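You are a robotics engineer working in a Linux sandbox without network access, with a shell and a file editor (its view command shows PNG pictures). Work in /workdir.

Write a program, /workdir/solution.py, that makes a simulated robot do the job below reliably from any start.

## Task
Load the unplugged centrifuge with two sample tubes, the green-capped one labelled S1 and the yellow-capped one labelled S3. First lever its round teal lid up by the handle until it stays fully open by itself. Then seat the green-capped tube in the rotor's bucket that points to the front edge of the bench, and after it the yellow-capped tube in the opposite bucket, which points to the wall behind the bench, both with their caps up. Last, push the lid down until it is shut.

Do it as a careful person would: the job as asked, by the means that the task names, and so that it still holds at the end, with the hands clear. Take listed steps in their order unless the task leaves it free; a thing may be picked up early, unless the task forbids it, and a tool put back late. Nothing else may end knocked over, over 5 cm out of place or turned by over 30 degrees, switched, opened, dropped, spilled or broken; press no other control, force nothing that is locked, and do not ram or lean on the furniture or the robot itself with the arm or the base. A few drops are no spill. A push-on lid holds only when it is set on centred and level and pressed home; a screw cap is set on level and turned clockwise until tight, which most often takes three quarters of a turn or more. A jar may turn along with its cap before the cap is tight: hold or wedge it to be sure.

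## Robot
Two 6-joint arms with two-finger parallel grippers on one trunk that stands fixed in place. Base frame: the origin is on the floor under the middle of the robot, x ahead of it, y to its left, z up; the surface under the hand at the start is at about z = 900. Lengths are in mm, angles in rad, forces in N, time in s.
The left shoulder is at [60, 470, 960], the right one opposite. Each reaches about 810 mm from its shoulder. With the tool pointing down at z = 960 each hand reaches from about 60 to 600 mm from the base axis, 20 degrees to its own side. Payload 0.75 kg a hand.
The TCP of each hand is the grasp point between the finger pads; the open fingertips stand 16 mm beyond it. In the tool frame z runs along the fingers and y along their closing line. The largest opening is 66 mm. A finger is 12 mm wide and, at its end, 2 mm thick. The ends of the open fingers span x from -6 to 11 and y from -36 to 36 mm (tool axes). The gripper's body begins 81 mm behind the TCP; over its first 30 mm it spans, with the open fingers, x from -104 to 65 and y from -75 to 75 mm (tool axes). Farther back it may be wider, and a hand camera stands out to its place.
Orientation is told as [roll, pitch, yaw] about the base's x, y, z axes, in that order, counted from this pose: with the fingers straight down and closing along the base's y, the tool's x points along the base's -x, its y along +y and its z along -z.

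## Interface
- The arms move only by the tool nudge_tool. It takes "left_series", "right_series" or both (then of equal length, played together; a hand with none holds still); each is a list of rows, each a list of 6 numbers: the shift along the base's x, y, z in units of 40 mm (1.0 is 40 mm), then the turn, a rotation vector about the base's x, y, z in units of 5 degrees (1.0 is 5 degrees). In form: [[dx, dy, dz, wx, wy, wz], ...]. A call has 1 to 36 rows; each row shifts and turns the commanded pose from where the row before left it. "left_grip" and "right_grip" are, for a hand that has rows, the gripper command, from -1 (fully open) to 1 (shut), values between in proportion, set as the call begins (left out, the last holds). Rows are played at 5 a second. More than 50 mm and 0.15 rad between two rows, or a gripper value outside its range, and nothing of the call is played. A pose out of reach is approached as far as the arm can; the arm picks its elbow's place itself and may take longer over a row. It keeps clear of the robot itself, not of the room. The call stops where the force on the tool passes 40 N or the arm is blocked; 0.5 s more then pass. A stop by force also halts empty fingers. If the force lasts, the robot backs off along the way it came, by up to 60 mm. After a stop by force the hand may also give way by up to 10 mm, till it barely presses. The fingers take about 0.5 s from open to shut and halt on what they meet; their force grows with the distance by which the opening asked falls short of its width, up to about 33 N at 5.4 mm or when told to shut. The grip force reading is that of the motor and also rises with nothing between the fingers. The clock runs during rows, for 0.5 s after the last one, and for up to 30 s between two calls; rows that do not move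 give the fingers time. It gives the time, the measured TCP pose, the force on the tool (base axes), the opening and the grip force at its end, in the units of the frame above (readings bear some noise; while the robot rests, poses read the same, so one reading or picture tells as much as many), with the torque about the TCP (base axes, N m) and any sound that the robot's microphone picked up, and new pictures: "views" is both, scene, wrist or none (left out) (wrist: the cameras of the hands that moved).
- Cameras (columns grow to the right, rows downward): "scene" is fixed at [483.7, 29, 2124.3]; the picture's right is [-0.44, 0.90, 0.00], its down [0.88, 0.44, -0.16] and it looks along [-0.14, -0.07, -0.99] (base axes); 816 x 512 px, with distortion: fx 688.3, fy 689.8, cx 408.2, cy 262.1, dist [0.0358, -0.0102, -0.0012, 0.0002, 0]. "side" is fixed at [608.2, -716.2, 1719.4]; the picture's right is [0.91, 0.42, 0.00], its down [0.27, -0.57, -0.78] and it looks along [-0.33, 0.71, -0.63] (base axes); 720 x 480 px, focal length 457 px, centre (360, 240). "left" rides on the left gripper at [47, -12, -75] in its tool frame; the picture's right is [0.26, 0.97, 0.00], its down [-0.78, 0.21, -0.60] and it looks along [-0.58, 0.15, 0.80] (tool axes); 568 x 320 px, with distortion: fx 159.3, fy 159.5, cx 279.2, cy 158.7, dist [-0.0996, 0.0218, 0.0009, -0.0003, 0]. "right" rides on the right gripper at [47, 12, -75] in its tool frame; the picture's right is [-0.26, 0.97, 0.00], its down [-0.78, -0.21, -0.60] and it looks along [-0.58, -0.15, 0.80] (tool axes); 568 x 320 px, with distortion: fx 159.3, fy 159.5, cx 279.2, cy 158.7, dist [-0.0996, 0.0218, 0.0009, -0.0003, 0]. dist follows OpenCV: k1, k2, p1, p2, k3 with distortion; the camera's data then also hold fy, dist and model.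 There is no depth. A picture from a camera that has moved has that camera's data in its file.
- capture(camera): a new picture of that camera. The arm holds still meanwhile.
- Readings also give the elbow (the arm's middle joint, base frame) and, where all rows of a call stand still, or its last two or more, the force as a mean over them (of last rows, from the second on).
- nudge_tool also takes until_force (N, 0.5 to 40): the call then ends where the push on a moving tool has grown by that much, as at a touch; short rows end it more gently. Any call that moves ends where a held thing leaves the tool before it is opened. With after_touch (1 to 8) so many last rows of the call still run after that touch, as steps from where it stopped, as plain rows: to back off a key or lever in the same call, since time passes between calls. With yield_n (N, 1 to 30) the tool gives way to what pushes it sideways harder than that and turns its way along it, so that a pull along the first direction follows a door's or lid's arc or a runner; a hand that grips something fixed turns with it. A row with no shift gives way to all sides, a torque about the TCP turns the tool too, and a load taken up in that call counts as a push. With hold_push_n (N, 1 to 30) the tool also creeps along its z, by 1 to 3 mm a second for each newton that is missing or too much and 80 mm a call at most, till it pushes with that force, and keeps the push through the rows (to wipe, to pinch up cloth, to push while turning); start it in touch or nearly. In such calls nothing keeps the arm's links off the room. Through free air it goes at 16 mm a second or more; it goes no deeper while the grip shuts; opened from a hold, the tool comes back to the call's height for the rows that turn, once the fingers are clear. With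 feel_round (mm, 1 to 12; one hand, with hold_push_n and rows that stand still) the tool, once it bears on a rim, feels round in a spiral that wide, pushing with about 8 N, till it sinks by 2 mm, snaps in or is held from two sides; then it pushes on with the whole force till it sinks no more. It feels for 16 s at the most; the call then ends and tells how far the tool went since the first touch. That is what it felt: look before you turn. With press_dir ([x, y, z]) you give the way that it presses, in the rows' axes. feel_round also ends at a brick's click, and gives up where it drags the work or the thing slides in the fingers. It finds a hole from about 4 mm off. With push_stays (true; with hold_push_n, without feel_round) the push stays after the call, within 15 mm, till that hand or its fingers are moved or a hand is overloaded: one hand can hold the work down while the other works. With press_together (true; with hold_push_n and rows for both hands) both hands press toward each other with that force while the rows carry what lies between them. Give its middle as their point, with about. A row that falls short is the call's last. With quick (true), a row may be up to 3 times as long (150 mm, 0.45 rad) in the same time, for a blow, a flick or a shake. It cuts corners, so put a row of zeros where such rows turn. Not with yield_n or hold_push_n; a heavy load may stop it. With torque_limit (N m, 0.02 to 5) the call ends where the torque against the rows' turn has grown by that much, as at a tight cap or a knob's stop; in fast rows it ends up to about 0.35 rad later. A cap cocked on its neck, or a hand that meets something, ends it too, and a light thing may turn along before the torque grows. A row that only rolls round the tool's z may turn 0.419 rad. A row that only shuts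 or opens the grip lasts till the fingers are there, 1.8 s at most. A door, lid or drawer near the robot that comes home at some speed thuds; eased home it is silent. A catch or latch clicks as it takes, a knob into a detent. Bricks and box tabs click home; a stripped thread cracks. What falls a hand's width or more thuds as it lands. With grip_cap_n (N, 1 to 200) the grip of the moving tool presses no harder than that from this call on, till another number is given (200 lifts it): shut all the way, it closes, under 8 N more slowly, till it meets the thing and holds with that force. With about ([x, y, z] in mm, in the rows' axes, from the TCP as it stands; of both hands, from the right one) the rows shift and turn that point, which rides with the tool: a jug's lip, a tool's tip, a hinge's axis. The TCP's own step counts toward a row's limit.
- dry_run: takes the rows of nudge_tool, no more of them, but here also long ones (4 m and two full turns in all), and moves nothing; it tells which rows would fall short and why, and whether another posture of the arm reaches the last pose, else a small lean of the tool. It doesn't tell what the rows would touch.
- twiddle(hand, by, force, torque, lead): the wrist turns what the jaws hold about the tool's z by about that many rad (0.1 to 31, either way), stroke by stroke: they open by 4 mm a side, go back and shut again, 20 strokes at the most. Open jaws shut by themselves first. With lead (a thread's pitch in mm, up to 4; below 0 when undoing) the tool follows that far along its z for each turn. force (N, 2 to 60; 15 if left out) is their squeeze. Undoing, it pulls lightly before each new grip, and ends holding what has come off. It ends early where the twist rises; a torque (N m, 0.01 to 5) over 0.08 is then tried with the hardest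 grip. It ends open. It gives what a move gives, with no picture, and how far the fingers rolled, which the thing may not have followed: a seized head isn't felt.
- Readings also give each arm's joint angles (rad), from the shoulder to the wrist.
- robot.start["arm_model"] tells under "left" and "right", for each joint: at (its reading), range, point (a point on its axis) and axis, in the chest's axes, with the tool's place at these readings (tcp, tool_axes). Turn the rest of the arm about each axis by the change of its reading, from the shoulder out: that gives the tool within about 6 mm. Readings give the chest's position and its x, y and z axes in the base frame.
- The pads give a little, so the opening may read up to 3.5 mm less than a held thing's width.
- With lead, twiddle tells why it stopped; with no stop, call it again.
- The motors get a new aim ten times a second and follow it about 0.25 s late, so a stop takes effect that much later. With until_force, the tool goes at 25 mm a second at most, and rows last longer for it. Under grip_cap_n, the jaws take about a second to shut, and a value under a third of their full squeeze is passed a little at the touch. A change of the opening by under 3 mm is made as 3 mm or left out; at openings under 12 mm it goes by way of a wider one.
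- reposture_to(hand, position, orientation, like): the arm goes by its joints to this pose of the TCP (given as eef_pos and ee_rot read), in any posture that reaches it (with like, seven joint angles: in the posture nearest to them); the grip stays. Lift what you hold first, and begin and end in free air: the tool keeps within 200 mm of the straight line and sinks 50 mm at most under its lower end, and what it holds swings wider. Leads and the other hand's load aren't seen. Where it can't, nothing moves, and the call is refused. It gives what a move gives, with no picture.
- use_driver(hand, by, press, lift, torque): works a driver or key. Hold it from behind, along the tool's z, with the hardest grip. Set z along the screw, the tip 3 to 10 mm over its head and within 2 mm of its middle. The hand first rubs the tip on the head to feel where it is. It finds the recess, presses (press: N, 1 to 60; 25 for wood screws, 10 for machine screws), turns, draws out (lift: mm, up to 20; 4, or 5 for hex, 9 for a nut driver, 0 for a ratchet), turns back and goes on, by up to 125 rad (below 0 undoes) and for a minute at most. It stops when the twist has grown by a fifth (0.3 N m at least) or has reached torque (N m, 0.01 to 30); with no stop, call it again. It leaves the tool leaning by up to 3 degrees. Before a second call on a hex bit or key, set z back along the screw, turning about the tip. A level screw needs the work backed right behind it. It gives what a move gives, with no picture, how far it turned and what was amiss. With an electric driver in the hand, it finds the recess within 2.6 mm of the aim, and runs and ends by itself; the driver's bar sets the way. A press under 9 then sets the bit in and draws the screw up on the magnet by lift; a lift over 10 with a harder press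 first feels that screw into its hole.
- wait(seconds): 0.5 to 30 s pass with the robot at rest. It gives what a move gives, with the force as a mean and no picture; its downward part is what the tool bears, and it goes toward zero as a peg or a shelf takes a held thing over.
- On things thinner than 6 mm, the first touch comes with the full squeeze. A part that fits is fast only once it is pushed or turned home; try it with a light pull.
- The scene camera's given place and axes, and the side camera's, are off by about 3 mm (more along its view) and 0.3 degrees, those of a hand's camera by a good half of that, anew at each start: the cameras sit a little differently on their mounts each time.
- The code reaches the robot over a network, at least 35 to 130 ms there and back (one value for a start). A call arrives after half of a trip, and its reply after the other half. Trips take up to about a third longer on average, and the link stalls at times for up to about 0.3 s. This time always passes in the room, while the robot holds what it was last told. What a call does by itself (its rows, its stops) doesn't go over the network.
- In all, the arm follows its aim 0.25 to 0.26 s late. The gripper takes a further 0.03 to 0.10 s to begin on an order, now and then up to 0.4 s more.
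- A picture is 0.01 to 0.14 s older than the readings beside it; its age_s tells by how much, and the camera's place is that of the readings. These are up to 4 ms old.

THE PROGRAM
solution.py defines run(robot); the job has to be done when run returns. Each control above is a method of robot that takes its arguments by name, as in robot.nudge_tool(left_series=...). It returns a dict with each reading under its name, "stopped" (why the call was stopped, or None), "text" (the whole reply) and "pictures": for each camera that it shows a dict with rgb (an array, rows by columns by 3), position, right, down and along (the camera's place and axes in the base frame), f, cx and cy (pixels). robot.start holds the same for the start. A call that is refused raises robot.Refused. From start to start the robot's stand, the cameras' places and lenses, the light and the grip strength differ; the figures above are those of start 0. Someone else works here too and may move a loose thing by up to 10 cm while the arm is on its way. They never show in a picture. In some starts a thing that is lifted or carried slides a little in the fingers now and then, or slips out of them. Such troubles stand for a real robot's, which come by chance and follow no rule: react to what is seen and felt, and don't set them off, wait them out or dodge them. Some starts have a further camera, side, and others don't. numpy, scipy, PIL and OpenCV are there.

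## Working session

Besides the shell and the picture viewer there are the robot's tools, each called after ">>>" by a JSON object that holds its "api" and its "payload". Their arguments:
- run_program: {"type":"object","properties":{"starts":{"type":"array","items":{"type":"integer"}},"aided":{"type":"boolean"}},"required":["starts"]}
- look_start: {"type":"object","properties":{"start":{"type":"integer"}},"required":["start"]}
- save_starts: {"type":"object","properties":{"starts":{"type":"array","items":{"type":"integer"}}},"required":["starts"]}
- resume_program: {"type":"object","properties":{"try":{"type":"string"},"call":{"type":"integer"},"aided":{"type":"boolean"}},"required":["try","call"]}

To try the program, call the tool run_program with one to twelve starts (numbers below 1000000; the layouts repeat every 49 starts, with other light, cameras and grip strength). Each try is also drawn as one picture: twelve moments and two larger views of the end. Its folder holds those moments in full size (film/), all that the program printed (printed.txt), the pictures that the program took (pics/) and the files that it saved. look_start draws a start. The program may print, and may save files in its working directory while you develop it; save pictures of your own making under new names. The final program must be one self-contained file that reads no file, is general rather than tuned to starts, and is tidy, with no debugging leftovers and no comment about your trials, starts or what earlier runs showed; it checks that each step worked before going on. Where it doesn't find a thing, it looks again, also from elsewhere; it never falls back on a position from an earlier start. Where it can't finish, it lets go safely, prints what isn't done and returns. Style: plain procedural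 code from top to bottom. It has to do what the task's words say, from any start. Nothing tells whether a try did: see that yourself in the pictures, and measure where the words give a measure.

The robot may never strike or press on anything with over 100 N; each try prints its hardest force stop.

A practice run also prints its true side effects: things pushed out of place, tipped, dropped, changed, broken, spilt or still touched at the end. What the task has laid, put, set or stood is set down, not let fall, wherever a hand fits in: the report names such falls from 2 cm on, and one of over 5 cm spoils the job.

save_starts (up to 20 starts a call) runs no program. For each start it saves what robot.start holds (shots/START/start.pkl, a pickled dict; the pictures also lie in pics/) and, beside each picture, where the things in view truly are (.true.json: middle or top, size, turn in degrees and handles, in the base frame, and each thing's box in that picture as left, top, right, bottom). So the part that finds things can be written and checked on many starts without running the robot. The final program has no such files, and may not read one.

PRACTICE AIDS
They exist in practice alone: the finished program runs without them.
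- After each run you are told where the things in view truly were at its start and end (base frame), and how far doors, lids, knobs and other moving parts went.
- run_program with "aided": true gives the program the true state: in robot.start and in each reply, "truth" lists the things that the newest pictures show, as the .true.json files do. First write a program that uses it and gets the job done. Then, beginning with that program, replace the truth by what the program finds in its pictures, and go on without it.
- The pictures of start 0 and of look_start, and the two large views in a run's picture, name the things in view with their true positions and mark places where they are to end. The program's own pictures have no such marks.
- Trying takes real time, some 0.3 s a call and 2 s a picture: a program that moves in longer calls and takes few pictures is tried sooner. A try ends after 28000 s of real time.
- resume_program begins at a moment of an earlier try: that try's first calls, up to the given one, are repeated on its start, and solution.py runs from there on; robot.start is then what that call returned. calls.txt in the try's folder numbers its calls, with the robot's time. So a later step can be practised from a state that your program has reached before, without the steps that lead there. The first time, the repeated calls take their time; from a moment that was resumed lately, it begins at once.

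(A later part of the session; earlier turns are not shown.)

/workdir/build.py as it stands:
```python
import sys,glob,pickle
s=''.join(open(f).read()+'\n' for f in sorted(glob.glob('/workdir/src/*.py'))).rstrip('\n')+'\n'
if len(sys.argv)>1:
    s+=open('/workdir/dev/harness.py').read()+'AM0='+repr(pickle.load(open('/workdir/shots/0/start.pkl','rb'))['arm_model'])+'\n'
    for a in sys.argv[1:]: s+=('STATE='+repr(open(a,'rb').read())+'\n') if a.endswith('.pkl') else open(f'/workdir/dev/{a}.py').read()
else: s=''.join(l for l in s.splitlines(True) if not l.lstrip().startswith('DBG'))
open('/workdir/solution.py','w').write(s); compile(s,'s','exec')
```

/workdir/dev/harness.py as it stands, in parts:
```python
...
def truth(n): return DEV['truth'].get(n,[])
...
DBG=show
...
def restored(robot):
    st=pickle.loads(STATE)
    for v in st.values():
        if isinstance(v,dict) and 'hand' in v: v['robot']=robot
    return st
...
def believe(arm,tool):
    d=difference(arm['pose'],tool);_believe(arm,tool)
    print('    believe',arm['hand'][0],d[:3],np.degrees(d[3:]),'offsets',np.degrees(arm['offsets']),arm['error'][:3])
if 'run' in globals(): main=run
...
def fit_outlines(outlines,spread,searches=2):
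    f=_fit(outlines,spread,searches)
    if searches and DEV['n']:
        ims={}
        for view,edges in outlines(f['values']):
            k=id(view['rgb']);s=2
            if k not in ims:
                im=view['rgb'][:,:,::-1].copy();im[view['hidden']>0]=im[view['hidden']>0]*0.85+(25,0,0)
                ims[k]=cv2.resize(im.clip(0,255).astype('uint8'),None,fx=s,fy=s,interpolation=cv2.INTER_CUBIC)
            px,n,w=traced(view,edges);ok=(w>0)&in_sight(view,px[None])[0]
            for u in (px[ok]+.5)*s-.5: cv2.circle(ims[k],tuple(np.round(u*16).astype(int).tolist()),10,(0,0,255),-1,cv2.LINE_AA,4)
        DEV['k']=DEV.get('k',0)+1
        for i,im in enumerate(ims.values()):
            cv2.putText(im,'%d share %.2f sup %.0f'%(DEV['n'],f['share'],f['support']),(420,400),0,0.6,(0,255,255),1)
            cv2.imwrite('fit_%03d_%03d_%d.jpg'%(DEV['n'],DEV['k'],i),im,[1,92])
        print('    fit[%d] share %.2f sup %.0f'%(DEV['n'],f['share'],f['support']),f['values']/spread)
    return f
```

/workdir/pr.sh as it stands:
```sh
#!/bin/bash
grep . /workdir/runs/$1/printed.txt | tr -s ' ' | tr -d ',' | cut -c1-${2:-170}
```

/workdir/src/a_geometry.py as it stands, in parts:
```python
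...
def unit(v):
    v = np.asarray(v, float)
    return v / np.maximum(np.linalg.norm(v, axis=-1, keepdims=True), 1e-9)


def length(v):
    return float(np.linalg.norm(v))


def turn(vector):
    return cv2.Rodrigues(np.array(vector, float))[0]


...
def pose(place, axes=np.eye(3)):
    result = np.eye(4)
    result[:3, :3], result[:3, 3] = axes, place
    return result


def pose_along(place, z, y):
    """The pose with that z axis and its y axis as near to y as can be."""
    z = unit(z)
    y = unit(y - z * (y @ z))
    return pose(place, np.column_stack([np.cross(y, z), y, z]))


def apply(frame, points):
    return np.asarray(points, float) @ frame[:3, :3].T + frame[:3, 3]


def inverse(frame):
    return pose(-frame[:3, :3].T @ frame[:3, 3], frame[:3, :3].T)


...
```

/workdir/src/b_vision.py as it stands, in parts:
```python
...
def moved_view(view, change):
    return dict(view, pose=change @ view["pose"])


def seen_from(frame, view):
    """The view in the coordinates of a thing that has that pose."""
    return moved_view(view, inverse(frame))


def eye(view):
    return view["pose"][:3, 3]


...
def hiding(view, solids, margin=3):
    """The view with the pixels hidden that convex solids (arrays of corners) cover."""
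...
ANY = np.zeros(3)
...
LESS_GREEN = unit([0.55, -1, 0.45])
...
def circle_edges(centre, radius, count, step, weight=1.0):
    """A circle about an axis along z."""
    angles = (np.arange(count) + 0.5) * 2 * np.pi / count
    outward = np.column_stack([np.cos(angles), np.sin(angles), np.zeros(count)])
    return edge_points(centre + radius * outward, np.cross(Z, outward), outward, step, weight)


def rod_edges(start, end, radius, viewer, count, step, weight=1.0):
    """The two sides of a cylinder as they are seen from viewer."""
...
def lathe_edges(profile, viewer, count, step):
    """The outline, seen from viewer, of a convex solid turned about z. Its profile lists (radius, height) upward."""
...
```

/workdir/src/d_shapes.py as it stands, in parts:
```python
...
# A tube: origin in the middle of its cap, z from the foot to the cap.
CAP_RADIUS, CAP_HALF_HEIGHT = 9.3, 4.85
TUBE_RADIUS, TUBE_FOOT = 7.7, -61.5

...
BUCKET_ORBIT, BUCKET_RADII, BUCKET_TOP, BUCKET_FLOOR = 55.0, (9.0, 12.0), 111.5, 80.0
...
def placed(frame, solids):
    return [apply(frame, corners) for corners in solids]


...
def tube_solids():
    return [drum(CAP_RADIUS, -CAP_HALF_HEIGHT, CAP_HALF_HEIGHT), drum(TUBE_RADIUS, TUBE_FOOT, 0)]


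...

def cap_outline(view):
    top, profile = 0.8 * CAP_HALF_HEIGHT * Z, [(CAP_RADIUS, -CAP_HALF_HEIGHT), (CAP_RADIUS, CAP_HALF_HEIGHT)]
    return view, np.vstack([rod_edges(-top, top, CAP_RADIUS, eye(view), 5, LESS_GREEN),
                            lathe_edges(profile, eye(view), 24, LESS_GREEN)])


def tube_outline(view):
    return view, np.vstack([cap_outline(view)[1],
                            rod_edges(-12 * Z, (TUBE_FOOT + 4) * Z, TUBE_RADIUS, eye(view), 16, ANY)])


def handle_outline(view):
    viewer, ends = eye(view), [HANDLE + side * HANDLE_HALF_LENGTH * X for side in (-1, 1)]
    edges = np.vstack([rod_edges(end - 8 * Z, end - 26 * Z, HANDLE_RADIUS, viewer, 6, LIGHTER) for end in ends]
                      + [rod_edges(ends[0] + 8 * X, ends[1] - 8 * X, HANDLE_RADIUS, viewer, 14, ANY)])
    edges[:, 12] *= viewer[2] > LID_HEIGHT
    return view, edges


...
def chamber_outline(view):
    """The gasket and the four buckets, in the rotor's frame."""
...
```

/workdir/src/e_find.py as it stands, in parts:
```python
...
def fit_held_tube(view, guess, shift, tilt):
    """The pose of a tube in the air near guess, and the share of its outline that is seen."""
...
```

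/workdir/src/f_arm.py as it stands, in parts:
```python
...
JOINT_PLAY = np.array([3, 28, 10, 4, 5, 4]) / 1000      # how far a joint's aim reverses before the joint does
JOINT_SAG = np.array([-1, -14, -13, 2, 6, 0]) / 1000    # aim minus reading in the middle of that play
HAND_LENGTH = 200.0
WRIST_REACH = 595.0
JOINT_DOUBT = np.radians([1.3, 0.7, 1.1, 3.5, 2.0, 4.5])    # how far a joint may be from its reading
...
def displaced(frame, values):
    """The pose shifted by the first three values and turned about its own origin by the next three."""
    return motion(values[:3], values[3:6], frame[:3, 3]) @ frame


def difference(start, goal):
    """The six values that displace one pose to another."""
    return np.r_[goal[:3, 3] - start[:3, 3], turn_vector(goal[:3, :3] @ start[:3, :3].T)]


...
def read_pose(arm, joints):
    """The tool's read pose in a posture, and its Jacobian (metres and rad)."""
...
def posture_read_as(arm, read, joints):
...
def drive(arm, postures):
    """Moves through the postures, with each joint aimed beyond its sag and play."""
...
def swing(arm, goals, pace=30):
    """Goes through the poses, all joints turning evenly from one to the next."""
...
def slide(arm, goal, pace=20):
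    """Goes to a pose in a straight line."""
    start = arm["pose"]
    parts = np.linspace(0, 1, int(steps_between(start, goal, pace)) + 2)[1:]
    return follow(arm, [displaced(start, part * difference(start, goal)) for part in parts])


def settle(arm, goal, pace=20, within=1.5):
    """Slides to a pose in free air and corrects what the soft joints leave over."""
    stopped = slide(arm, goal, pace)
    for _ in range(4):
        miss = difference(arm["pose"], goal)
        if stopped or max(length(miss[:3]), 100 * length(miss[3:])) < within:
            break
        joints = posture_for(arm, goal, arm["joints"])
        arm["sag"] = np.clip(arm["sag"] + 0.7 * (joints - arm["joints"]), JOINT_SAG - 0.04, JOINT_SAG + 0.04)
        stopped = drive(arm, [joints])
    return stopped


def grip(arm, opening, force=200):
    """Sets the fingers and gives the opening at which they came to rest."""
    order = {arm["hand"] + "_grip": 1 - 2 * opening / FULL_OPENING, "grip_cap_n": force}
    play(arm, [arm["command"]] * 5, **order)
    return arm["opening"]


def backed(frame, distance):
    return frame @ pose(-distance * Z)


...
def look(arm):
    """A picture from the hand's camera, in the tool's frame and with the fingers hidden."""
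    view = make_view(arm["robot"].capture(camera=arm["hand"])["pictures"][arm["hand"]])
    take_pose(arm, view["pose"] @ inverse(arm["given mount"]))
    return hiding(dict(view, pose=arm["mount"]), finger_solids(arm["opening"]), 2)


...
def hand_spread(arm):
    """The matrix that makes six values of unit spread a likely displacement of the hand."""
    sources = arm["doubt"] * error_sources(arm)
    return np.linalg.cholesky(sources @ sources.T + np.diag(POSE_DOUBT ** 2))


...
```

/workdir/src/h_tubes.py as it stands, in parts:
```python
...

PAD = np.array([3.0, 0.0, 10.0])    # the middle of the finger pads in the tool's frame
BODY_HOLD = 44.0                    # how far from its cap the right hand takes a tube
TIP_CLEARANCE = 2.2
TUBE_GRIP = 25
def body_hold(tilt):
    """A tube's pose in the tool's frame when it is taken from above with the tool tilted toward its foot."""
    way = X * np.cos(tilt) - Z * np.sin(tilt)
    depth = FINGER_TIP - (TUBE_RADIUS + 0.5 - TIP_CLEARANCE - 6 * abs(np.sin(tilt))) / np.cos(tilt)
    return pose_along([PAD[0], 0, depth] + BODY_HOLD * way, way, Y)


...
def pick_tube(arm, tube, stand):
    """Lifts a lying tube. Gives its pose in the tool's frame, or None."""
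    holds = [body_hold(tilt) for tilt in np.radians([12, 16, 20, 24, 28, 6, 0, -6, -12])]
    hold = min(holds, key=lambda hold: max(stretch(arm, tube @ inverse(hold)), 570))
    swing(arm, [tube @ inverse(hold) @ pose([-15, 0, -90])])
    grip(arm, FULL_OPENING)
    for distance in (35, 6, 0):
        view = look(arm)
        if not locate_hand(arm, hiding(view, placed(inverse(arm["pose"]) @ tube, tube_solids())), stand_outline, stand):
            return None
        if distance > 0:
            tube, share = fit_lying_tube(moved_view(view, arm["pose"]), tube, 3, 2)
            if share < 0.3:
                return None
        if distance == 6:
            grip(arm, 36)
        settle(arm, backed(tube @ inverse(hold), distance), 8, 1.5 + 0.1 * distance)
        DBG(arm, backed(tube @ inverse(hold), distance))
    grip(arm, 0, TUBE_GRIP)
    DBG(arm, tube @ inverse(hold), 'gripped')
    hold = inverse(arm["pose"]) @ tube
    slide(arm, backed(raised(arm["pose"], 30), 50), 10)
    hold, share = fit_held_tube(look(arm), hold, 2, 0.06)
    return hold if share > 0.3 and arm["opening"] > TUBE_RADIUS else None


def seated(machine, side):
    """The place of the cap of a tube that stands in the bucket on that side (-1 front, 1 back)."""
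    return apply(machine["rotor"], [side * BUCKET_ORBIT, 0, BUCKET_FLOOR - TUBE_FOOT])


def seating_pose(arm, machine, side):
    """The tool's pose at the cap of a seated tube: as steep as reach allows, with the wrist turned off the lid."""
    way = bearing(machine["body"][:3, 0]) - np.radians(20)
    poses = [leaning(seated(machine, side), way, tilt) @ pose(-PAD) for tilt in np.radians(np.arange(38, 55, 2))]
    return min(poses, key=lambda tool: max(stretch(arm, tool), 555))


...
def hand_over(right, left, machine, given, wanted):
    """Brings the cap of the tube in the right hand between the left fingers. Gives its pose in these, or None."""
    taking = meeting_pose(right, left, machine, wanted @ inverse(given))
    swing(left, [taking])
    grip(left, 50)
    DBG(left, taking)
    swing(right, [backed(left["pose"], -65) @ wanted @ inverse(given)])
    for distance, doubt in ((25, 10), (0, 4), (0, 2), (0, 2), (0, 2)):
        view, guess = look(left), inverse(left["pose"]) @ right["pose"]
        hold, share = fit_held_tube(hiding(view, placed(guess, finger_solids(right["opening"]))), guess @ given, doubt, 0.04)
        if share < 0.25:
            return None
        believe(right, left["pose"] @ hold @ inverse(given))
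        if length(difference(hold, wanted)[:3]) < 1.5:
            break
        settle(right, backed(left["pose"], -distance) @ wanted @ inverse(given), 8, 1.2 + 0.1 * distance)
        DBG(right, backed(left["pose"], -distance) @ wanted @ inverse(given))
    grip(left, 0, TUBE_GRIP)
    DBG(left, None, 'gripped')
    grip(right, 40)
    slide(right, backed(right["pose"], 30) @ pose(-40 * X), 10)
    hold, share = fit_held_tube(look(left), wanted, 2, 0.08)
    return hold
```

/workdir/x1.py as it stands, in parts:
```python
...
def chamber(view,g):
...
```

View /workdir/m.png

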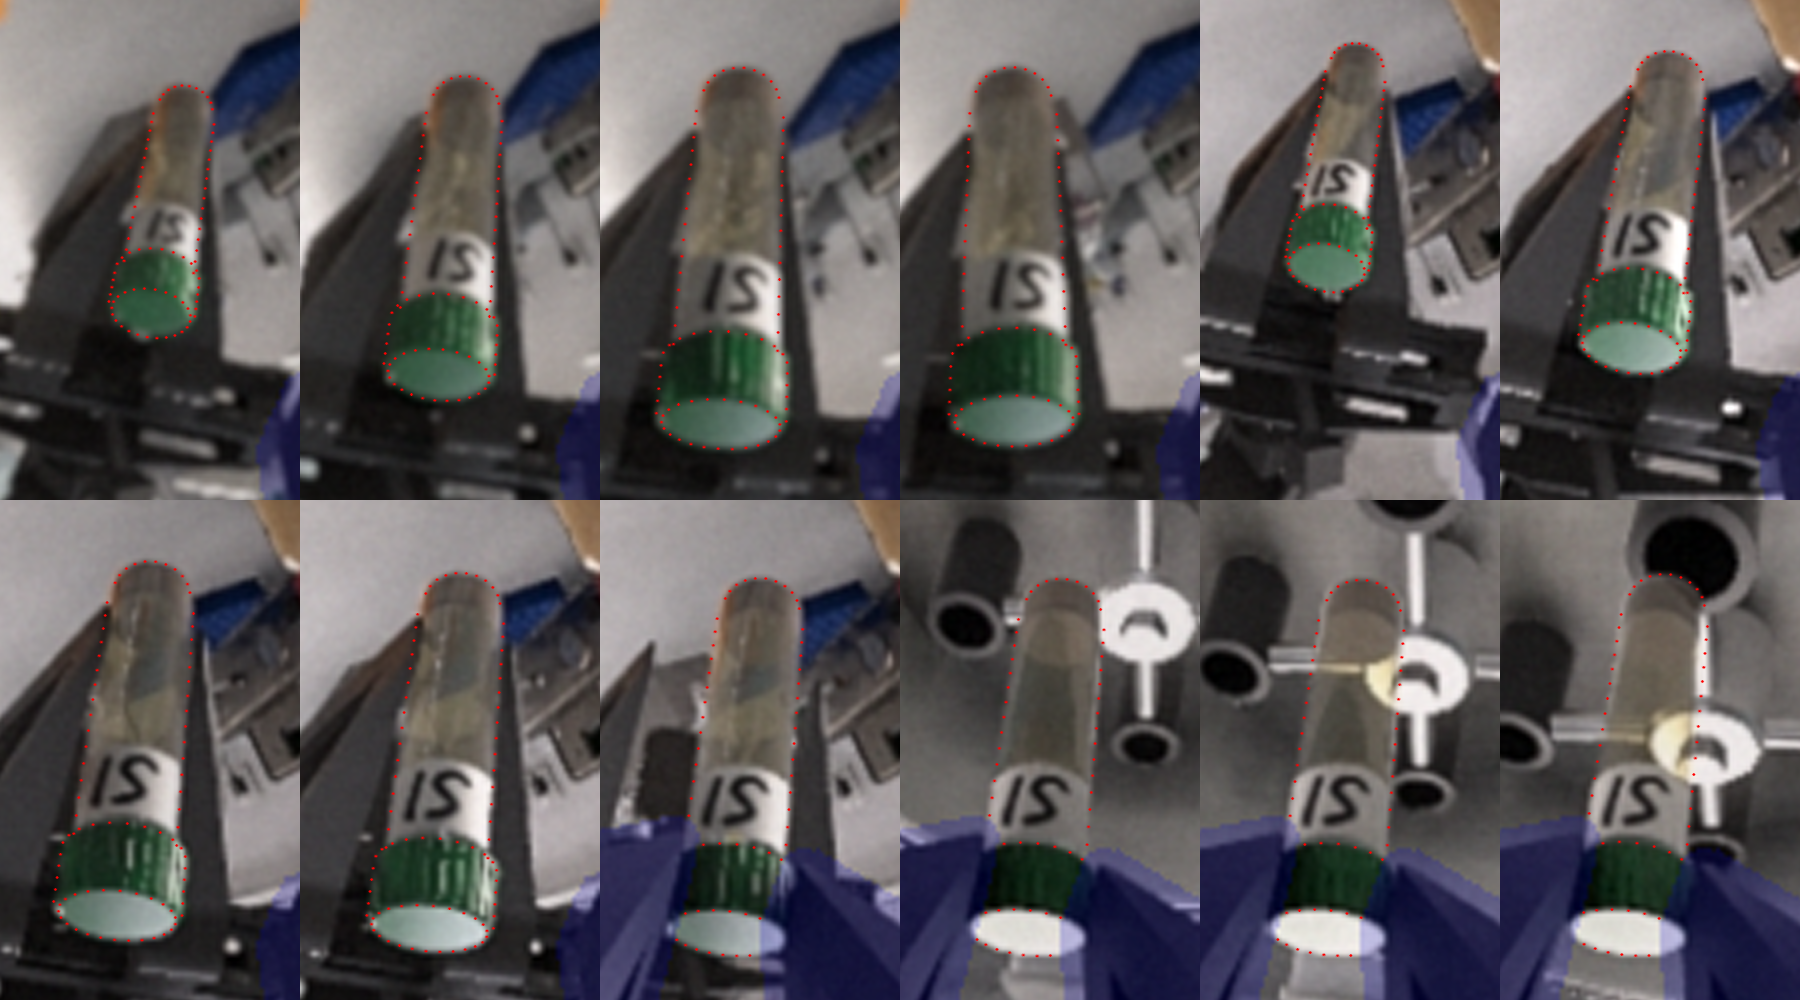

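```bash
cd /workdir && python - <<'E'
s=open('src/d_shapes.py').read()
s=s.replace('''CAP_RADIUS, CAP_HALF_HEIGHT = 9.3, 4.85
TUBE_RADIUS, TUBE_FOOT = 7.7, -61.5''','''CAP_RADIUS, CAP_HALF_HEIGHT = 9.5, 5.0
TUBE_RADIUS, TUBE_FOOT, TUBE_BEVEL = 8.0, -61.5, 0.8''')
a=s.index('def cap_outline');b=s.index('def handle_outline')
s=s[:a]+'''def tube_outline(view):
    viewer = eye(view)
    cap = lathe_edges([(CAP_RADIUS, -CAP_HALF_HEIGHT), (CAP_RADIUS - 0.3, CAP_HALF_HEIGHT)], viewer, 24, LESS_GREEN)
    top_seen = unit(viewer)[2] > 0.2
    cap[:, 12] *= (cap[:, 2] < 0) | (not top_seen)
    foot = lathe_edges([(TUBE_RADIUS - TUBE_BEVEL, TUBE_FOOT), (TUBE_RADIUS, 0)], viewer, 24, ANY)[:24]
    return view, np.vstack([cap, foot, circle_edges(CAP_HALF_HEIGHT * Z, CAP_RADIUS - TUBE_BEVEL, 24, ANY, top_seen),
                            rod_edges(-4 * Z, 4 * Z, CAP_RADIUS, viewer, 5, LESS_GREEN),
                            rod_edges(-8 * Z, (TUBE_FOOT + 4) * Z, TUBE_RADIUS, viewer, 16, ANY)])


'''+s[b:]
open('src/d_shapes.py','w').write(s)
s=open('src/e_find.py').read()
s=s.replace("TUBE_RADIUS + 0.5","TUBE_RADIUS")
open('src/e_find.py','w').write(s)
s=open('src/f_arm.py').read()
a=s.index('def settle');b=s.index('def grip')
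s=s[:a]+'''def creep(arm, goal, point, rows=2):
    """Brings a point of the tool to where a nearby goal has it, without the shoulder joint, which sticks most."""
    arm["sag"] = posture_read_as(arm, arm["command"], arm["joints"]) - arm["joints"] - arm["side"] * JOINT_PLAY / 2
    jacobian = read_pose(arm, arm["joints"] + arm["offsets"])[1]
    shifts = 1000 * jacobian[:3] + np.cross(jacobian[3:].T, arm["pose"][:3, :3] @ point).T
    wanted = np.r_[apply(goal, point) - apply(arm["pose"], point), 30 * difference(arm["pose"], goal)[3:], np.zeros(6)]
    step = np.linalg.lstsq(np.vstack([shifts, 30 * jacobian[3:], np.diag(JOINT_COST)]), wanted, rcond=None)[0]
    return drive(arm, np.linspace(arm["joints"], arm["joints"] + step, rows + 1)[1:])


def settle(arm, goal, pace, within, point=PAD):
    """Slides to a pose in free air and corrects what the soft joints leave over."""
    stopped = slide(arm, goal, pace)
    for _ in range(3):
        if not stopped and length(apply(goal, point) - apply(arm["pose"], point)) > within:
            stopped = creep(arm, goal, point)
    return stopped


'''+s[b:]
s=s.replace("HAND_LENGTH = 200.0\n","JOINT_COST = np.array([100, 5000, 5, 5, 5, 15])\nHAND_LENGTH = 200.0\nPAD = np.array([3.0, 0.0, 10.0])     # the middle of the finger pads in the tool's frame\n")
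open('src/f_arm.py','w').write(s)
s=open('src/h_tubes.py').read()
s=s.replace("PAD = np.array([3.0, 0.0, 10.0])    # the middle of the finger pads in the tool's frame\n","")
s=s.replace("TUBE_RADIUS + 0.5 - TIP","TUBE_RADIUS - TIP").replace("TIP_CLEARANCE = 2.2","TIP_CLEARANCE = 2.0")
s=s.replace('''        settle(arm, backed(tube @ inverse(hold), distance), 8, 1.5 + 0.1 * distance)
''','''        if distance > 0:
            settle(arm, backed(tube @ inverse(hold), distance), 8, 1.5 + 0.1 * distance)
        else:
            for _ in range(3):
                if length(apply(tube @ inverse(hold), PAD) - apply(arm["pose"], PAD)) > 0.8:
                    creep(arm, tube @ inverse(hold), PAD)
''').replace("(35, 6, 0)","(35, 8, 0)").replace("distance == 6","distance == 8")
a=s.index("    for distance, doubt in");b=s.index("    grip(left, 0, TUBE_GRIP)")
s=s[:a]+'''    for distance, doubt in ((25, 10), (0, 4), (0, 2), (0, 2), (0, 2)):
        hold, share = fit_held_tube(look(left), inverse(left["pose"]) @ right["pose"] @ given, doubt, 0.04)
        if share < 0.3:
            return None
        believe(right, left["pose"] @ hold @ inverse(given))
        goal, miss = backed(left["pose"], -distance) @ wanted @ inverse(given), length(hold[:3, 3] - PAD)
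        if miss < 1.2:
            break
        elif miss < 6:
            creep(right, goal, given[:3, 3])
        else:
            settle(right, goal, 8, 1 + 0.1 * distance, given[:3, 3])
        DBG(right, goal)
'''+s[b:]
s=s.replace("backed(right[\"pose\"], 30) @ pose(-40 * X)","backed(right[\"pose\"], 45) @ pose(-45 * X)")
s+='''

def look_into_chamber(arm, machine, hold):
    """Corrects the hand's pose and the rotor's angle by the hand's picture of the chamber. Gives the picture."""
    view, spread = look(arm), hand_spread(arm)
    clear = hiding(view, placed(hold, tube_solids()), 2)

    def state(values):
        return displaced(arm["pose"], spread @ values[:6]), machine["rotor"] @ pose(0, turn(values[6] * Z))

    def outlines(values):
        tool, rotor = state(values)
        return [chamber_outline(seen_from(rotor, moved_view(clear, tool)))]

    fit = fit_outlines(outlines, [1] * 6 + [0.03], 3)
    if fit["share"] < 0.35:
        return None
    tool, machine["rotor"] = state(fit["values"])
    believe(arm, tool)
    return view
'''
open('src/h_tubes.py','w').write(s)
E
cat >> dev/harness.py <<'E'
def tr(tag=''):
    print('   TRUTH',tag,[(t['centre'],t['tilt']) for t in truth('tube cap') if t['centre'][2]>945],[t['centre'] for t in truth('sample tube') if t['centre'][2]>945],[(t['centre'],t['now']) for t in truth('centrifuge rotor')])
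E
cat > dev/p5.py <<'E'
def main(robot):
    st=restored(robot);L,R,M,hold=st['L'],st['R'],st['M'],st['hold'];side=-1
    hold,_=fit_held_tube(look(L),hold,3,.06);print(hold[:3,3],apply(hold,TUBE_FOOT*Z))
    swing(R,[R['tool']])
    def goal(h):
        S=seating_pose(L,M,side)
        return pose_along(seated(M,side)+(31.5+h)*Z,Z,S[:3,1])@inverse(hold)
    foot=apply(hold,TUBE_FOOT*Z)
    def where(tag):
        f=apply(inverse(M['rotor'])@L['pose'],foot)-[side*55,0,BUCKET_TOP]
        print(tag,'foot',f.round(2).tolist(),'cap',apply(inverse(M['rotor'])@L['pose'],hold[:3,3]),'mid',apply(inverse(M['rotor'])@L['pose']@hold,-29*Z),np.round(L['joints']*1000),L['side'])
    swing(L,[goal(65)]);look_into_chamber(L,M,hold);where('a');tr()
    for rep in range(3):
        settle(L,goal(16),8,2,foot);where('b');look_into_chamber(L,M,hold);where('b');tr()
        for h in(10,6,3,-3,-10,-18):
            creep(L,goal(h),foot);where(h);v=look_into_chamber(L,M,hold);where(h);tr()
        h2,_=fit_held_tube(v,hold,1,.03);print(h2[:3,3],apply(h2,TUBE_FOOT*Z))
        for h in(-10,0,10): creep(L,goal(h),foot);where(h)
        slide(L,goal(50),8)
E
sed -i "s/^        print('    fit\[/        if VERB: print('    fit[/; s/^    print('    believe'/    if VERB: print('    believe'/; s/^LOG=\[\];/VERB=True;LOG=[];/" dev/harness.py; echo "VERB=False" >> dev/p5.py
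python build.py p5 runs/016_start2/state_handed.pkl; sed -n 63,66p runs/016_start2/calls.txt | cut -c1-100
```

```text
63 120.3 s nudge_tool
64 120.3 s capture
65 124.9 s nudge_tool
66 128.4 s nudge_tool
```

>>> {"api": "resume_program", "payload": {"try": "016_start2", "call": 64, "aided": true}}

```text
start 2: the program ran to its end; ended at 201 s after 64 calls; force stops 1, the hardest at 40 N; side effects: tube/cap is still touched; picture: runs/017_start2/film.png
truly, at the start (base frame, mm): centrifuge lid middle [540.0, 51.0, 1063.0], turned to -0.0 degrees (shut 0.0, open 100.0); sample tube middle [522.0, -200.0, 938.0], turned -90.0 degrees; sample tube middle [522.0, -320.0, 938.0], turned -90.0 degrees; notebook cover middle [490.0, 500.0, 912.0], turned to -0.0 degrees (shut 0.0, open 175.0); notebook middle [490.0, 500.0, 905.0], turned -90.0 degrees; tube cap middle [493.0, -320.0, 938.0], turned -90.0 degrees; bench centrifuge cord middle [557.0, 328.0, 911.0]; tube cap middle [493.0, -200.0, 938.0], turned -90.0 degrees; tube stand middle [540.0, -260.0, 915.0], turned -90.0 degrees; marker pen middle [650.0, 500.0, 909.0], turned -90.0 degrees
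truly, at the end (base frame, mm): centrifuge lid middle [540.0, 213.0, 1187.0], turned to 100.0 degrees (shut 0.0, open 100.0); sample tube middle [486.0, 54.0, 1093.0], turned -93.0 degrees; left centrifuge bucket top [486.0, 57.0, 980.0], turned -7.0 degrees; sample tube middle [522.0, -319.0, 938.0], turned -90.0 degrees; right centrifuge bucket top [595.0, 43.0, 980.0], turned -7.0 degrees; tube cap middle [486.0, 53.0, 1122.0], turned -93.0 degrees; centrifuge rotor middle [540.0, 50.0, 994.0], turned to -7.3 degrees (shut 0.0, open 360.0); bench centrifuge middle [540.0, 52.0, 976.0], turned 0.0 degrees; centrifuge start button middle [570.0, -82.0, 942.0], slid to -0.0 (shut 0.0, open 3.0); centrifuge stop button middle [598.0, -82.0, 942.0], slid to -0.0 (shut 0.0, open 3.0); centrifuge mains switch middle [635.0, -84.0, 941.0], turned to -12.0 degrees (shut -12.0, open 12.0); tube cap middle [493.0, -319.0, 938.0], turned -90.0 degrees; bench centrifuge cord middle [557.0, 328.0, 911.0]; tube stand middle [540.0, -260.0, 915.0], turned -90.0 degrees
truly, parts that move: centrifuge lid turns from 0 (shut) to 100 (open) degrees: -0 at the start, -0 to 100 on the way, 100 at the end; notebook cover turns from 0 (shut) to 175 (open) degrees: -0 at the start, -0 to -0 on the way, -0 at the end; centrifuge rotor turns from 0 (shut) to 360 (open) degrees: -0 at the start, -7.3 to -0 on the way, -7.3 at the end; centrifuge start button slides from 0 (shut) to 3 (open) mm: -0 at the start, -0 to -0 on the way, -0 at the end; centrifuge stop button slides from 0 (shut) to 3 (open) mm: -0 at the start, -0 to -0 on the way, -0 at the end; centrifuge mains switch turns from -12 (shut) to 12 (open) degrees: -12 at the start, -12 to -12 on the way, -12 at the end
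```

```bash
cd /workdir && ./pr.sh 017_start2 150
```

```text
[ 1. -0. 12.8] [37.3 -3.6 62.4]
a foot [-2.56 -5.59 54.84] cap [-57.2 -5.9 227.8] mid [-57.4 -5.7 198.8] [ 905. 744. 263. -369. 1633. 454.] [-1. 1. -1. -1. 1. 1.]
 TRUTH [([483.0 45.0 1128.0] 1)] [[483.0 45.0 1098.0]] [([540.0 50.0 994.0] 0.0)]
b foot [0.24 -0.35 15.05] cap [-54.7 -0.2 188. ] mid [-54.7 -0.3 159. ] [ 897. 545. 776. -383. 1334. 574.] [ 0.8 -1. 1. -1. 0. 1. ]
b foot [-0.13 0.39 14.93] cap [-55. 0.5 187.9] mid [-55. 0.5 158.9] [ 897. 544. 777. -384. 1334. 575.] [ 0.8 -1. 1. -1. 0. 1. ]
 TRUTH [([485.0 51.0 1088.0] 1)] [[485.0 51.0 1058.0]] [([540.0 50.0 994.0] 0.0)]
10 foot [-0.58 0.39 9.84] cap [-55.2 0.4 182.8] mid [-55.4 0.4 153.8] [ 898. 542. 797. -385. 1322. 583.] [ 1. -1. 1. -1. -1. 1.]
10 foot [-0.71 0.35 9.96] cap [-55.3 0.4 183. ] mid [-55.5 0.4 154. ] [ 897. 541. 798. -384. 1321. 582.] [ 1. -1. 1. -1. -1. 1.]
 TRUTH [([485.0 51.0 1083.0] 1)] [[485.0 51.0 1053.0]] [([540.0 50.0 994.0] 0.0)]
6 foot [0.85 0.6 7.21] cap [-54.1 0.5 180.2] mid [-54.1 0.6 151.2] [ 897. 538. 814. -391. 1307. 587.] [ 1. -1. 1. -1. -1. 1.]
6 foot [0.6 0.72 7.01] cap [-54.3 0.6 180. ] mid [-54.3 0.6 151. ] [ 898. 540. 811. -391. 1310. 586.] [ 1. -1. 1. -1. -1. 1.]
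 TRUTH [([486.0 51.0 1080.0] 1)] [[486.0 51.0 1050.0]] [([540.0 50.0 994.0] 0.0)]
3 foot [-1.0 -2.28 5.07] cap [-55.5 -2. 178.1] mid [-55.7 -2.1 149.1] [ 899. 540. 816. -382. 1302. 587.] [ 1. -1. 1. -0.2 -1. 1. ]
3 foot [-1.52 -2.57 5.15] cap [-56. -2.2 178.1] mid [-56.3 -2.4 149.1] [ 899. 539. 817. -381. 1301. 586.] [ 1. -1. 1. -0.2 -1. 1. ]
 TRUTH [([484.0 48.0 1078.0] 1)] [[484.0 48.0 1048.0]] [([540.0 50.0 994.0] 0.0)]
-3 foot [-0.03 1.91 -2.85] cap [-54.7 1.1 170.1] mid [-54.8 1.5 141.1] [ 899. 538. 846. -398. 1291. 595.] [ 0.9 -1. 1. -1. -1. 1. ]
-3 foot [-0.52 0.05 -3.0] cap [-55. -0.8 170. ] mid [-55.2 -0.4 141. ] [ 899. 536. 847. -397. 1290. 594.] [ 0.9 -1. 1. -1. -1. 1. ]
 TRUTH [([485.0 51.0 1070.0] 1)] [[485.0 52.0 1040.0]] [([540.0 50.0 994.0] -1.7)]
-10 foot [-0.14 -0.55 -12.78] cap [-54.5 -1.6 160.2] mid [-54.8 -1.1 131.2] [ 899. 535. 881. -399. 1263. 602.] [ 0.6 -1. 1. -1. -1. 1. ]
-10 foot [-0.36 -0.27 -12.82] cap [-54.6 -1.3 160.2] mid [-55. -0.8 131.2] [ 899. 535. 882. -399. 1262. 601.] [ 0.6 -1. 1. -1. -1. 1. ]
 TRUTH [([486.0 50.0 1060.0] 2)] [[485.0 51.0 1030.0]] [([540.0 50.0 994.0] -1.7)]
-18 foot [-0.16 -0.02 -15.35] cap [-54.4 -0.9 157.6] mid [-54.8 -0.5 128.6] [ 899. 533. 894. -401. 1254. 612.] [ 0.3 -1. 1. -1. -1. 1. ]
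-18 foot [-0.42 -0.41 -15.52] cap [-54.6 -1.3 157.5] mid [-55. -0.9 128.5] [ 900. 533. 894. -400. 1255. 612.] [ 0.3 -1. 1. -1. -1. 1. ]
 TRUTH [([486.0 51.0 1057.0] 2)] [[485.0 51.0 1028.0]] [([540.0 50.0 994.0] -1.7)]
[ 0.9 -0.1 13.1] [37. -3. 62.7]
-10 foot [0.77 1.26 -10.52] cap [-53.6 0.3 162.5] mid [-53.9 0.7 133.5] [ 898. 534. 877. -402. 1269. 605.] [ 0.2 -1. -1. -1. 1. -1. ]
0 foot [-0.37 -0.36 1.65] cap [-54.8 -0.6 174.6] mid [-55.1 -0.5 145.6] [ 899. 536. 834. -394. 1299. 598.] [ 0.4 -1. -1. 1. 1. -1. ]
10 foot [0.95 -0.99 8.86] cap [-54. -1. 181.9] mid [-54. -1. 152.9] [ 898. 536. 812. -392. 1307. 582.] [ 0.5 -1. -1. 1. 1. -1. ]
b foot [0.05 0.79 16.0] cap [-54.6 0.5 189. ] mid [-54.8 0.6 160. ] [ 897. 548. 766. -387. 1348. 568.] [ 0.3 -1. -1. -0.5 1. 1. ]
b foot [-0.48 0.04 16.07] cap [-55.3 -0.4 189.1] mid [-55.4 -0.2 160.1] [ 898. 547. 766. -387. 1348. 567.] [ 0.3 -1. -1. -0.5 1. 1. ]
 TRUTH [([485.0 52.0 1089.0] 1)] [[485.0 53.0 1059.0]] [([540.0 50.0 994.0] -2.3)]
10 foot [0.27 -0.44 14.98] cap [-54.7 -0.6 188. ] mid [-54.7 -0.5 159. ] [ 898. 543. 778. -390. 1336. 575.] [-0. -1. 1. -1. -1. 1.]
10 foot [0.03 -0.66 15.4] cap [-54.9 -0.8 188.4] mid [-55. -0.7 159.4] [ 898. 542. 778. -388. 1336. 574.] [-0. -1. 1. -1. -1. 1.]
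 TRUTH [([485.0 52.0 1088.0] 1)] [[485.0 52.0 1059.0]] [([540.0 50.0 994.0] -2.3)]
6 foot [-0.66 0.63 4.29] cap [-55.1 -0.3 177.3] mid [-55.3 0.1 148.3] [ 897. 541. 814. -388. 1318. 576.] [-0.3 -1. 1. -1. -1. 1. ]
6 foot [-0.87 0.4 4.77] cap [-55.2 -0.4 177.8] mid [-55.5 -0. 148.8] [ 898. 541. 813. -388. 1318. 577.] [-0.3 -1. 1. -1. -1. 1. ]
 TRUTH [([485.0 52.0 1078.0] 2)] [[484.0 53.0 1048.0]] [([540.0 50.0 994.0] -2.3)]
3 foot [0.15 0.58 3.96] cap [-54.4 -0.1 177. ] mid [-54.6 0.2 148. ] [ 896. 538. 822. -389. 1308. 578.] [-0.5 -1. 1. -1. -1. 1. ]
3 foot [-0.34 0.17 4.22] cap [-54.8 -0.5 177.2] mid [-55.1 -0.2 148.2] [ 896. 538. 819. -388. 1311. 578.] [-0.5 -1. 1. -1. -1. 1. ]
 TRUTH [([485.0 52.0 1077.0] 2)] [[485.0 53.0 1047.0]] [([540.0 50.0 994.0] -2.3)]
-3 foot [0.47 0.59 -5.59] cap [-53.6 -0.1 167.4] mid [-54.1 0.2 138.4] [ 894. 537. 852. -389. 1287. 592.] [-0.7 -1. 1. -1. -1. 1. ]
-3 foot [0.17 0.4 -5.61] cap [-53.9 -0.3 167.4] mid [-54.3 0. 138.4] [ 894. 537. 852. -389. 1287. 592.] [-0.7 -1. 1. -1. -1. 1. ]
 TRUTH [([486.0 52.0 1067.0] 2)] [[486.0 53.0 1037.0]] [([540.0 50.0 994.0] -2.6)]
-10 foot [1.47 1.3 -8.71] cap [-52.8 0.4 164.3] mid [-53.2 0.8 135.3] [ 894. 535. 868. -396. 1274. 597.] [-0.5 -1. 1. -1. -1. 1. ]
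-10 foot [1.02 0.3 -8.69] cap [-53.2 -0.6 164.3] mid [-53.6 -0.2 135.3] [ 894. 536. 866. -395. 1276. 596.] [-0.5 -1. 1. -1. -1. 1. ]
 TRUTH [([487.0 53.0 1064.0] 2)] [[486.0 53.0 1034.0]] [([540.0 50.0 994.0] -3.2)]
-18 foot [0.01 0.3 -17.31] cap [-53.8 -0.7 155.7] mid [-54.4 -0.2 126.7] [ 895. 534. 895. -396. 1257. 609.] [-0.4 -1. 1. -0.4 -1. 1. ]
-18 foot [-0.57 0.07 -17.1] cap [-54.3 -1. 155.9] mid [-54.9 -0.5 126.9] [ 896. 534. 894. -396. 1259. 608.] [-0.4 -1. 1. -0.4 -1. 1. ]
 TRUTH [([486.0 52.0 1056.0] 2)] [[485.0 53.0 1026.0]] [([540.0 50.0 994.0] -3.1)]
[ 0.7 0.1 13.4] [36.1 -2.8 63.6]
-10 foot [-0.53 -0.57 -11.89] cap [-54.5 -1.7 161.1] mid [-55. -1.2 132.1] [ 896. 535. 876. -393. 1270. 593.] [-0.3 -1. -1. -0.3 1. -1. ]
0 foot [0.19 0.9 0.78] cap [-54.2 0.1 173.8] mid [-54.5 0.4 144.8] [ 896. 535. 836. -396. 1301. 587.] [-0.3 -1. -1. -0.4 1. -1. ]
10 foot [0.08 0.37 11.36] cap [-54.6 -0. 184.4] mid [-54.8 0.2 155.4] [ 896. 537. 798. -390. 1325. 574.] [-0.2 -1. -1. 1. 1. -1. ]
b foot [0.17 0.34 17.89] cap [-54.6 -0.1 190.9] mid [-54.7 0.1 161.9] [ 895. 543. 766. -385. 1346. 557.] [-1. -1. -1. -0.3 1. -0.8]
b foot [0.1 -0.6 18.51] cap [-54.9 -1.1 191.5] mid [-54.9 -0.8 162.5] [ 895. 543. 766. -385. 1347. 557.] [-1. -1. -1. -0.3 1. -0.8]
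 TRUTH [([486.0 53.0 1092.0] 1)] [[485.0 54.0 1062.0]] [([540.0 50.0 994.0] -4.3)]
10 foot [-0.0 0.08 11.29] cap [-54.7 -0.4 184.3] mid [-54.9 -0.2 155.3] [ 894. 537. 799. -388. 1327. 573.] [-1. -1. 1. -0.7 -1. 1. ]
10 foot [-0.35 -0.05 11.6] cap [-55. -0.5 184.6] mid [-55.2 -0.3 155.6] [ 894. 536. 800. -387. 1327. 572.] [-1. -1. 1. -0.7 -1. 1. ]
 TRUTH [([485.0 54.0 1085.0] 1)] [[485.0 55.0 1055.0]] [([540.0 50.0 994.0] -4.3)]
6 foot [0.01 0.29 6.26] cap [-54.6 -0.4 179.3] mid [-54.8 -0.1 150.3] [ 893. 533. 822. -388. 1312. 575.] [-1. -1. 1. -0.9 -1. 1. ]
6 foot [-0.03 0.11 6.6] cap [-54.6 -0.5 179.6] mid [-54.8 -0.2 150.6] [ 894. 534. 821. -387. 1313. 574.] [-1. -1. 1. -0.9 -1. 1. ]
 TRUTH [([486.0 54.0 1079.0] 2)] [[485.0 55.0 1049.0]] [([540.0 50.0 994.0] -4.3)]
3 foot [0.35 0.32 4.79] cap [-54.1 -0.3 177.8] mid [-54.4 -0. 148.8] [ 892. 533. 827. -386. 1307. 576.] [-1. -1. 1. -0.7 -1. 1. ]
3 foot [0.08 0.23 4.53] cap [-54.3 -0.4 177.5] mid [-54.6 -0.1 148.5] [ 893. 533. 828. -387. 1307. 577.] [-1. -1. 1. -0.7 -1. 1. ]
 TRUTH [([486.0 54.0 1077.0] 2)] [[486.0 55.0 1048.0]] [([540.0 50.0 994.0] -4.3)]
-3 foot [1.41 -0.48 0.42] cap [-53.1 -1. 173.4] mid [-53.3 -0.8 144.4] [ 892. 532. 844. -387. 1290. 579.] [-1. -1. 1. -0.8 -1. 1. ]
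-3 foot [0.55 -0.58 0.31] cap [-53.9 -1.1 173.3] mid [-54.1 -0.9 144.3] [ 893. 531. 844. -387. 1292. 579.] [-1. -1. 1. -0.8 -1. 1. ]
 TRUTH [([487.0 53.0 1073.0] 2)] [[486.0 54.0 1043.0]] [([540.0 50.0 994.0] -4.3)]
-10 foot [0.27 0.27 -8.07] cap [-53.8 -0.7 164.9] mid [-54.2 -0.2 135.9] [ 892. 530. 873. -388. 1274. 584.] [-1. -1. 1. -1. -1. 1.]
-10 foot [-0.24 0.08 -8.1] cap [-54.2 -0.9 164.9] mid [-54.7 -0.4 135.9] [ 892. 531. 870. -386. 1276. 583.] [-1. -1. 1. -1. -1. 1.]
 TRUTH [([486.0 53.0 1065.0] 2)] [[486.0 54.0 1035.0]] [([540.0 50.0 994.0] -4.3)]
-18 foot [-0.61 0.31 -22.21] cap [-54.1 -0.9 150.8] mid [-54.8 -0.3 121.8] [ 891. 528. 919. -387. 1240. 597.] [-1. -1. 1. -1. -1. 1.]
-18 foot [-0.85 -0.5 -22.0] cap [-54.3 -1.7 151. ] mid [-55. -1.1 122. ] [ 892. 528. 918. -388. 1241. 596.] [-1. -1. 1. -1. -1. 1.]
 TRUTH [([486.0 53.0 1051.0] 3)] [[485.0 54.0 1021.0]] [([540.0 50.0 994.0] -4.7)]
[ 1.3 -0.1 12.7] [38.4 -3.9 61.5]
-10 foot [0.18 2.26 -11.7] cap [-53.6 1. 161.3] mid [-54.2 1.6 132.3] [ 891. 527. 888. -393. 1270. 593.] [-0.8 -1. -1. -1. 1. -1. ]
0 foot [0.1 0.74 1.4] cap [-54.2 0. 174.4] mid [-54.5 0.4 145.4] [ 893. 529. 844. -390. 1298. 581.] [-0.3 -1. -1. 1. 1. -1. ]
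10 foot [0.04 -0.4 11.77] cap [-54.6 -0.8 184.8] mid [-54.8 -0.6 155.8] [ 894. 534. 804. -387. 1323. 569.] [-0.2 -1. -1. 1. 1. -1. ]
real 242 calls 64
```

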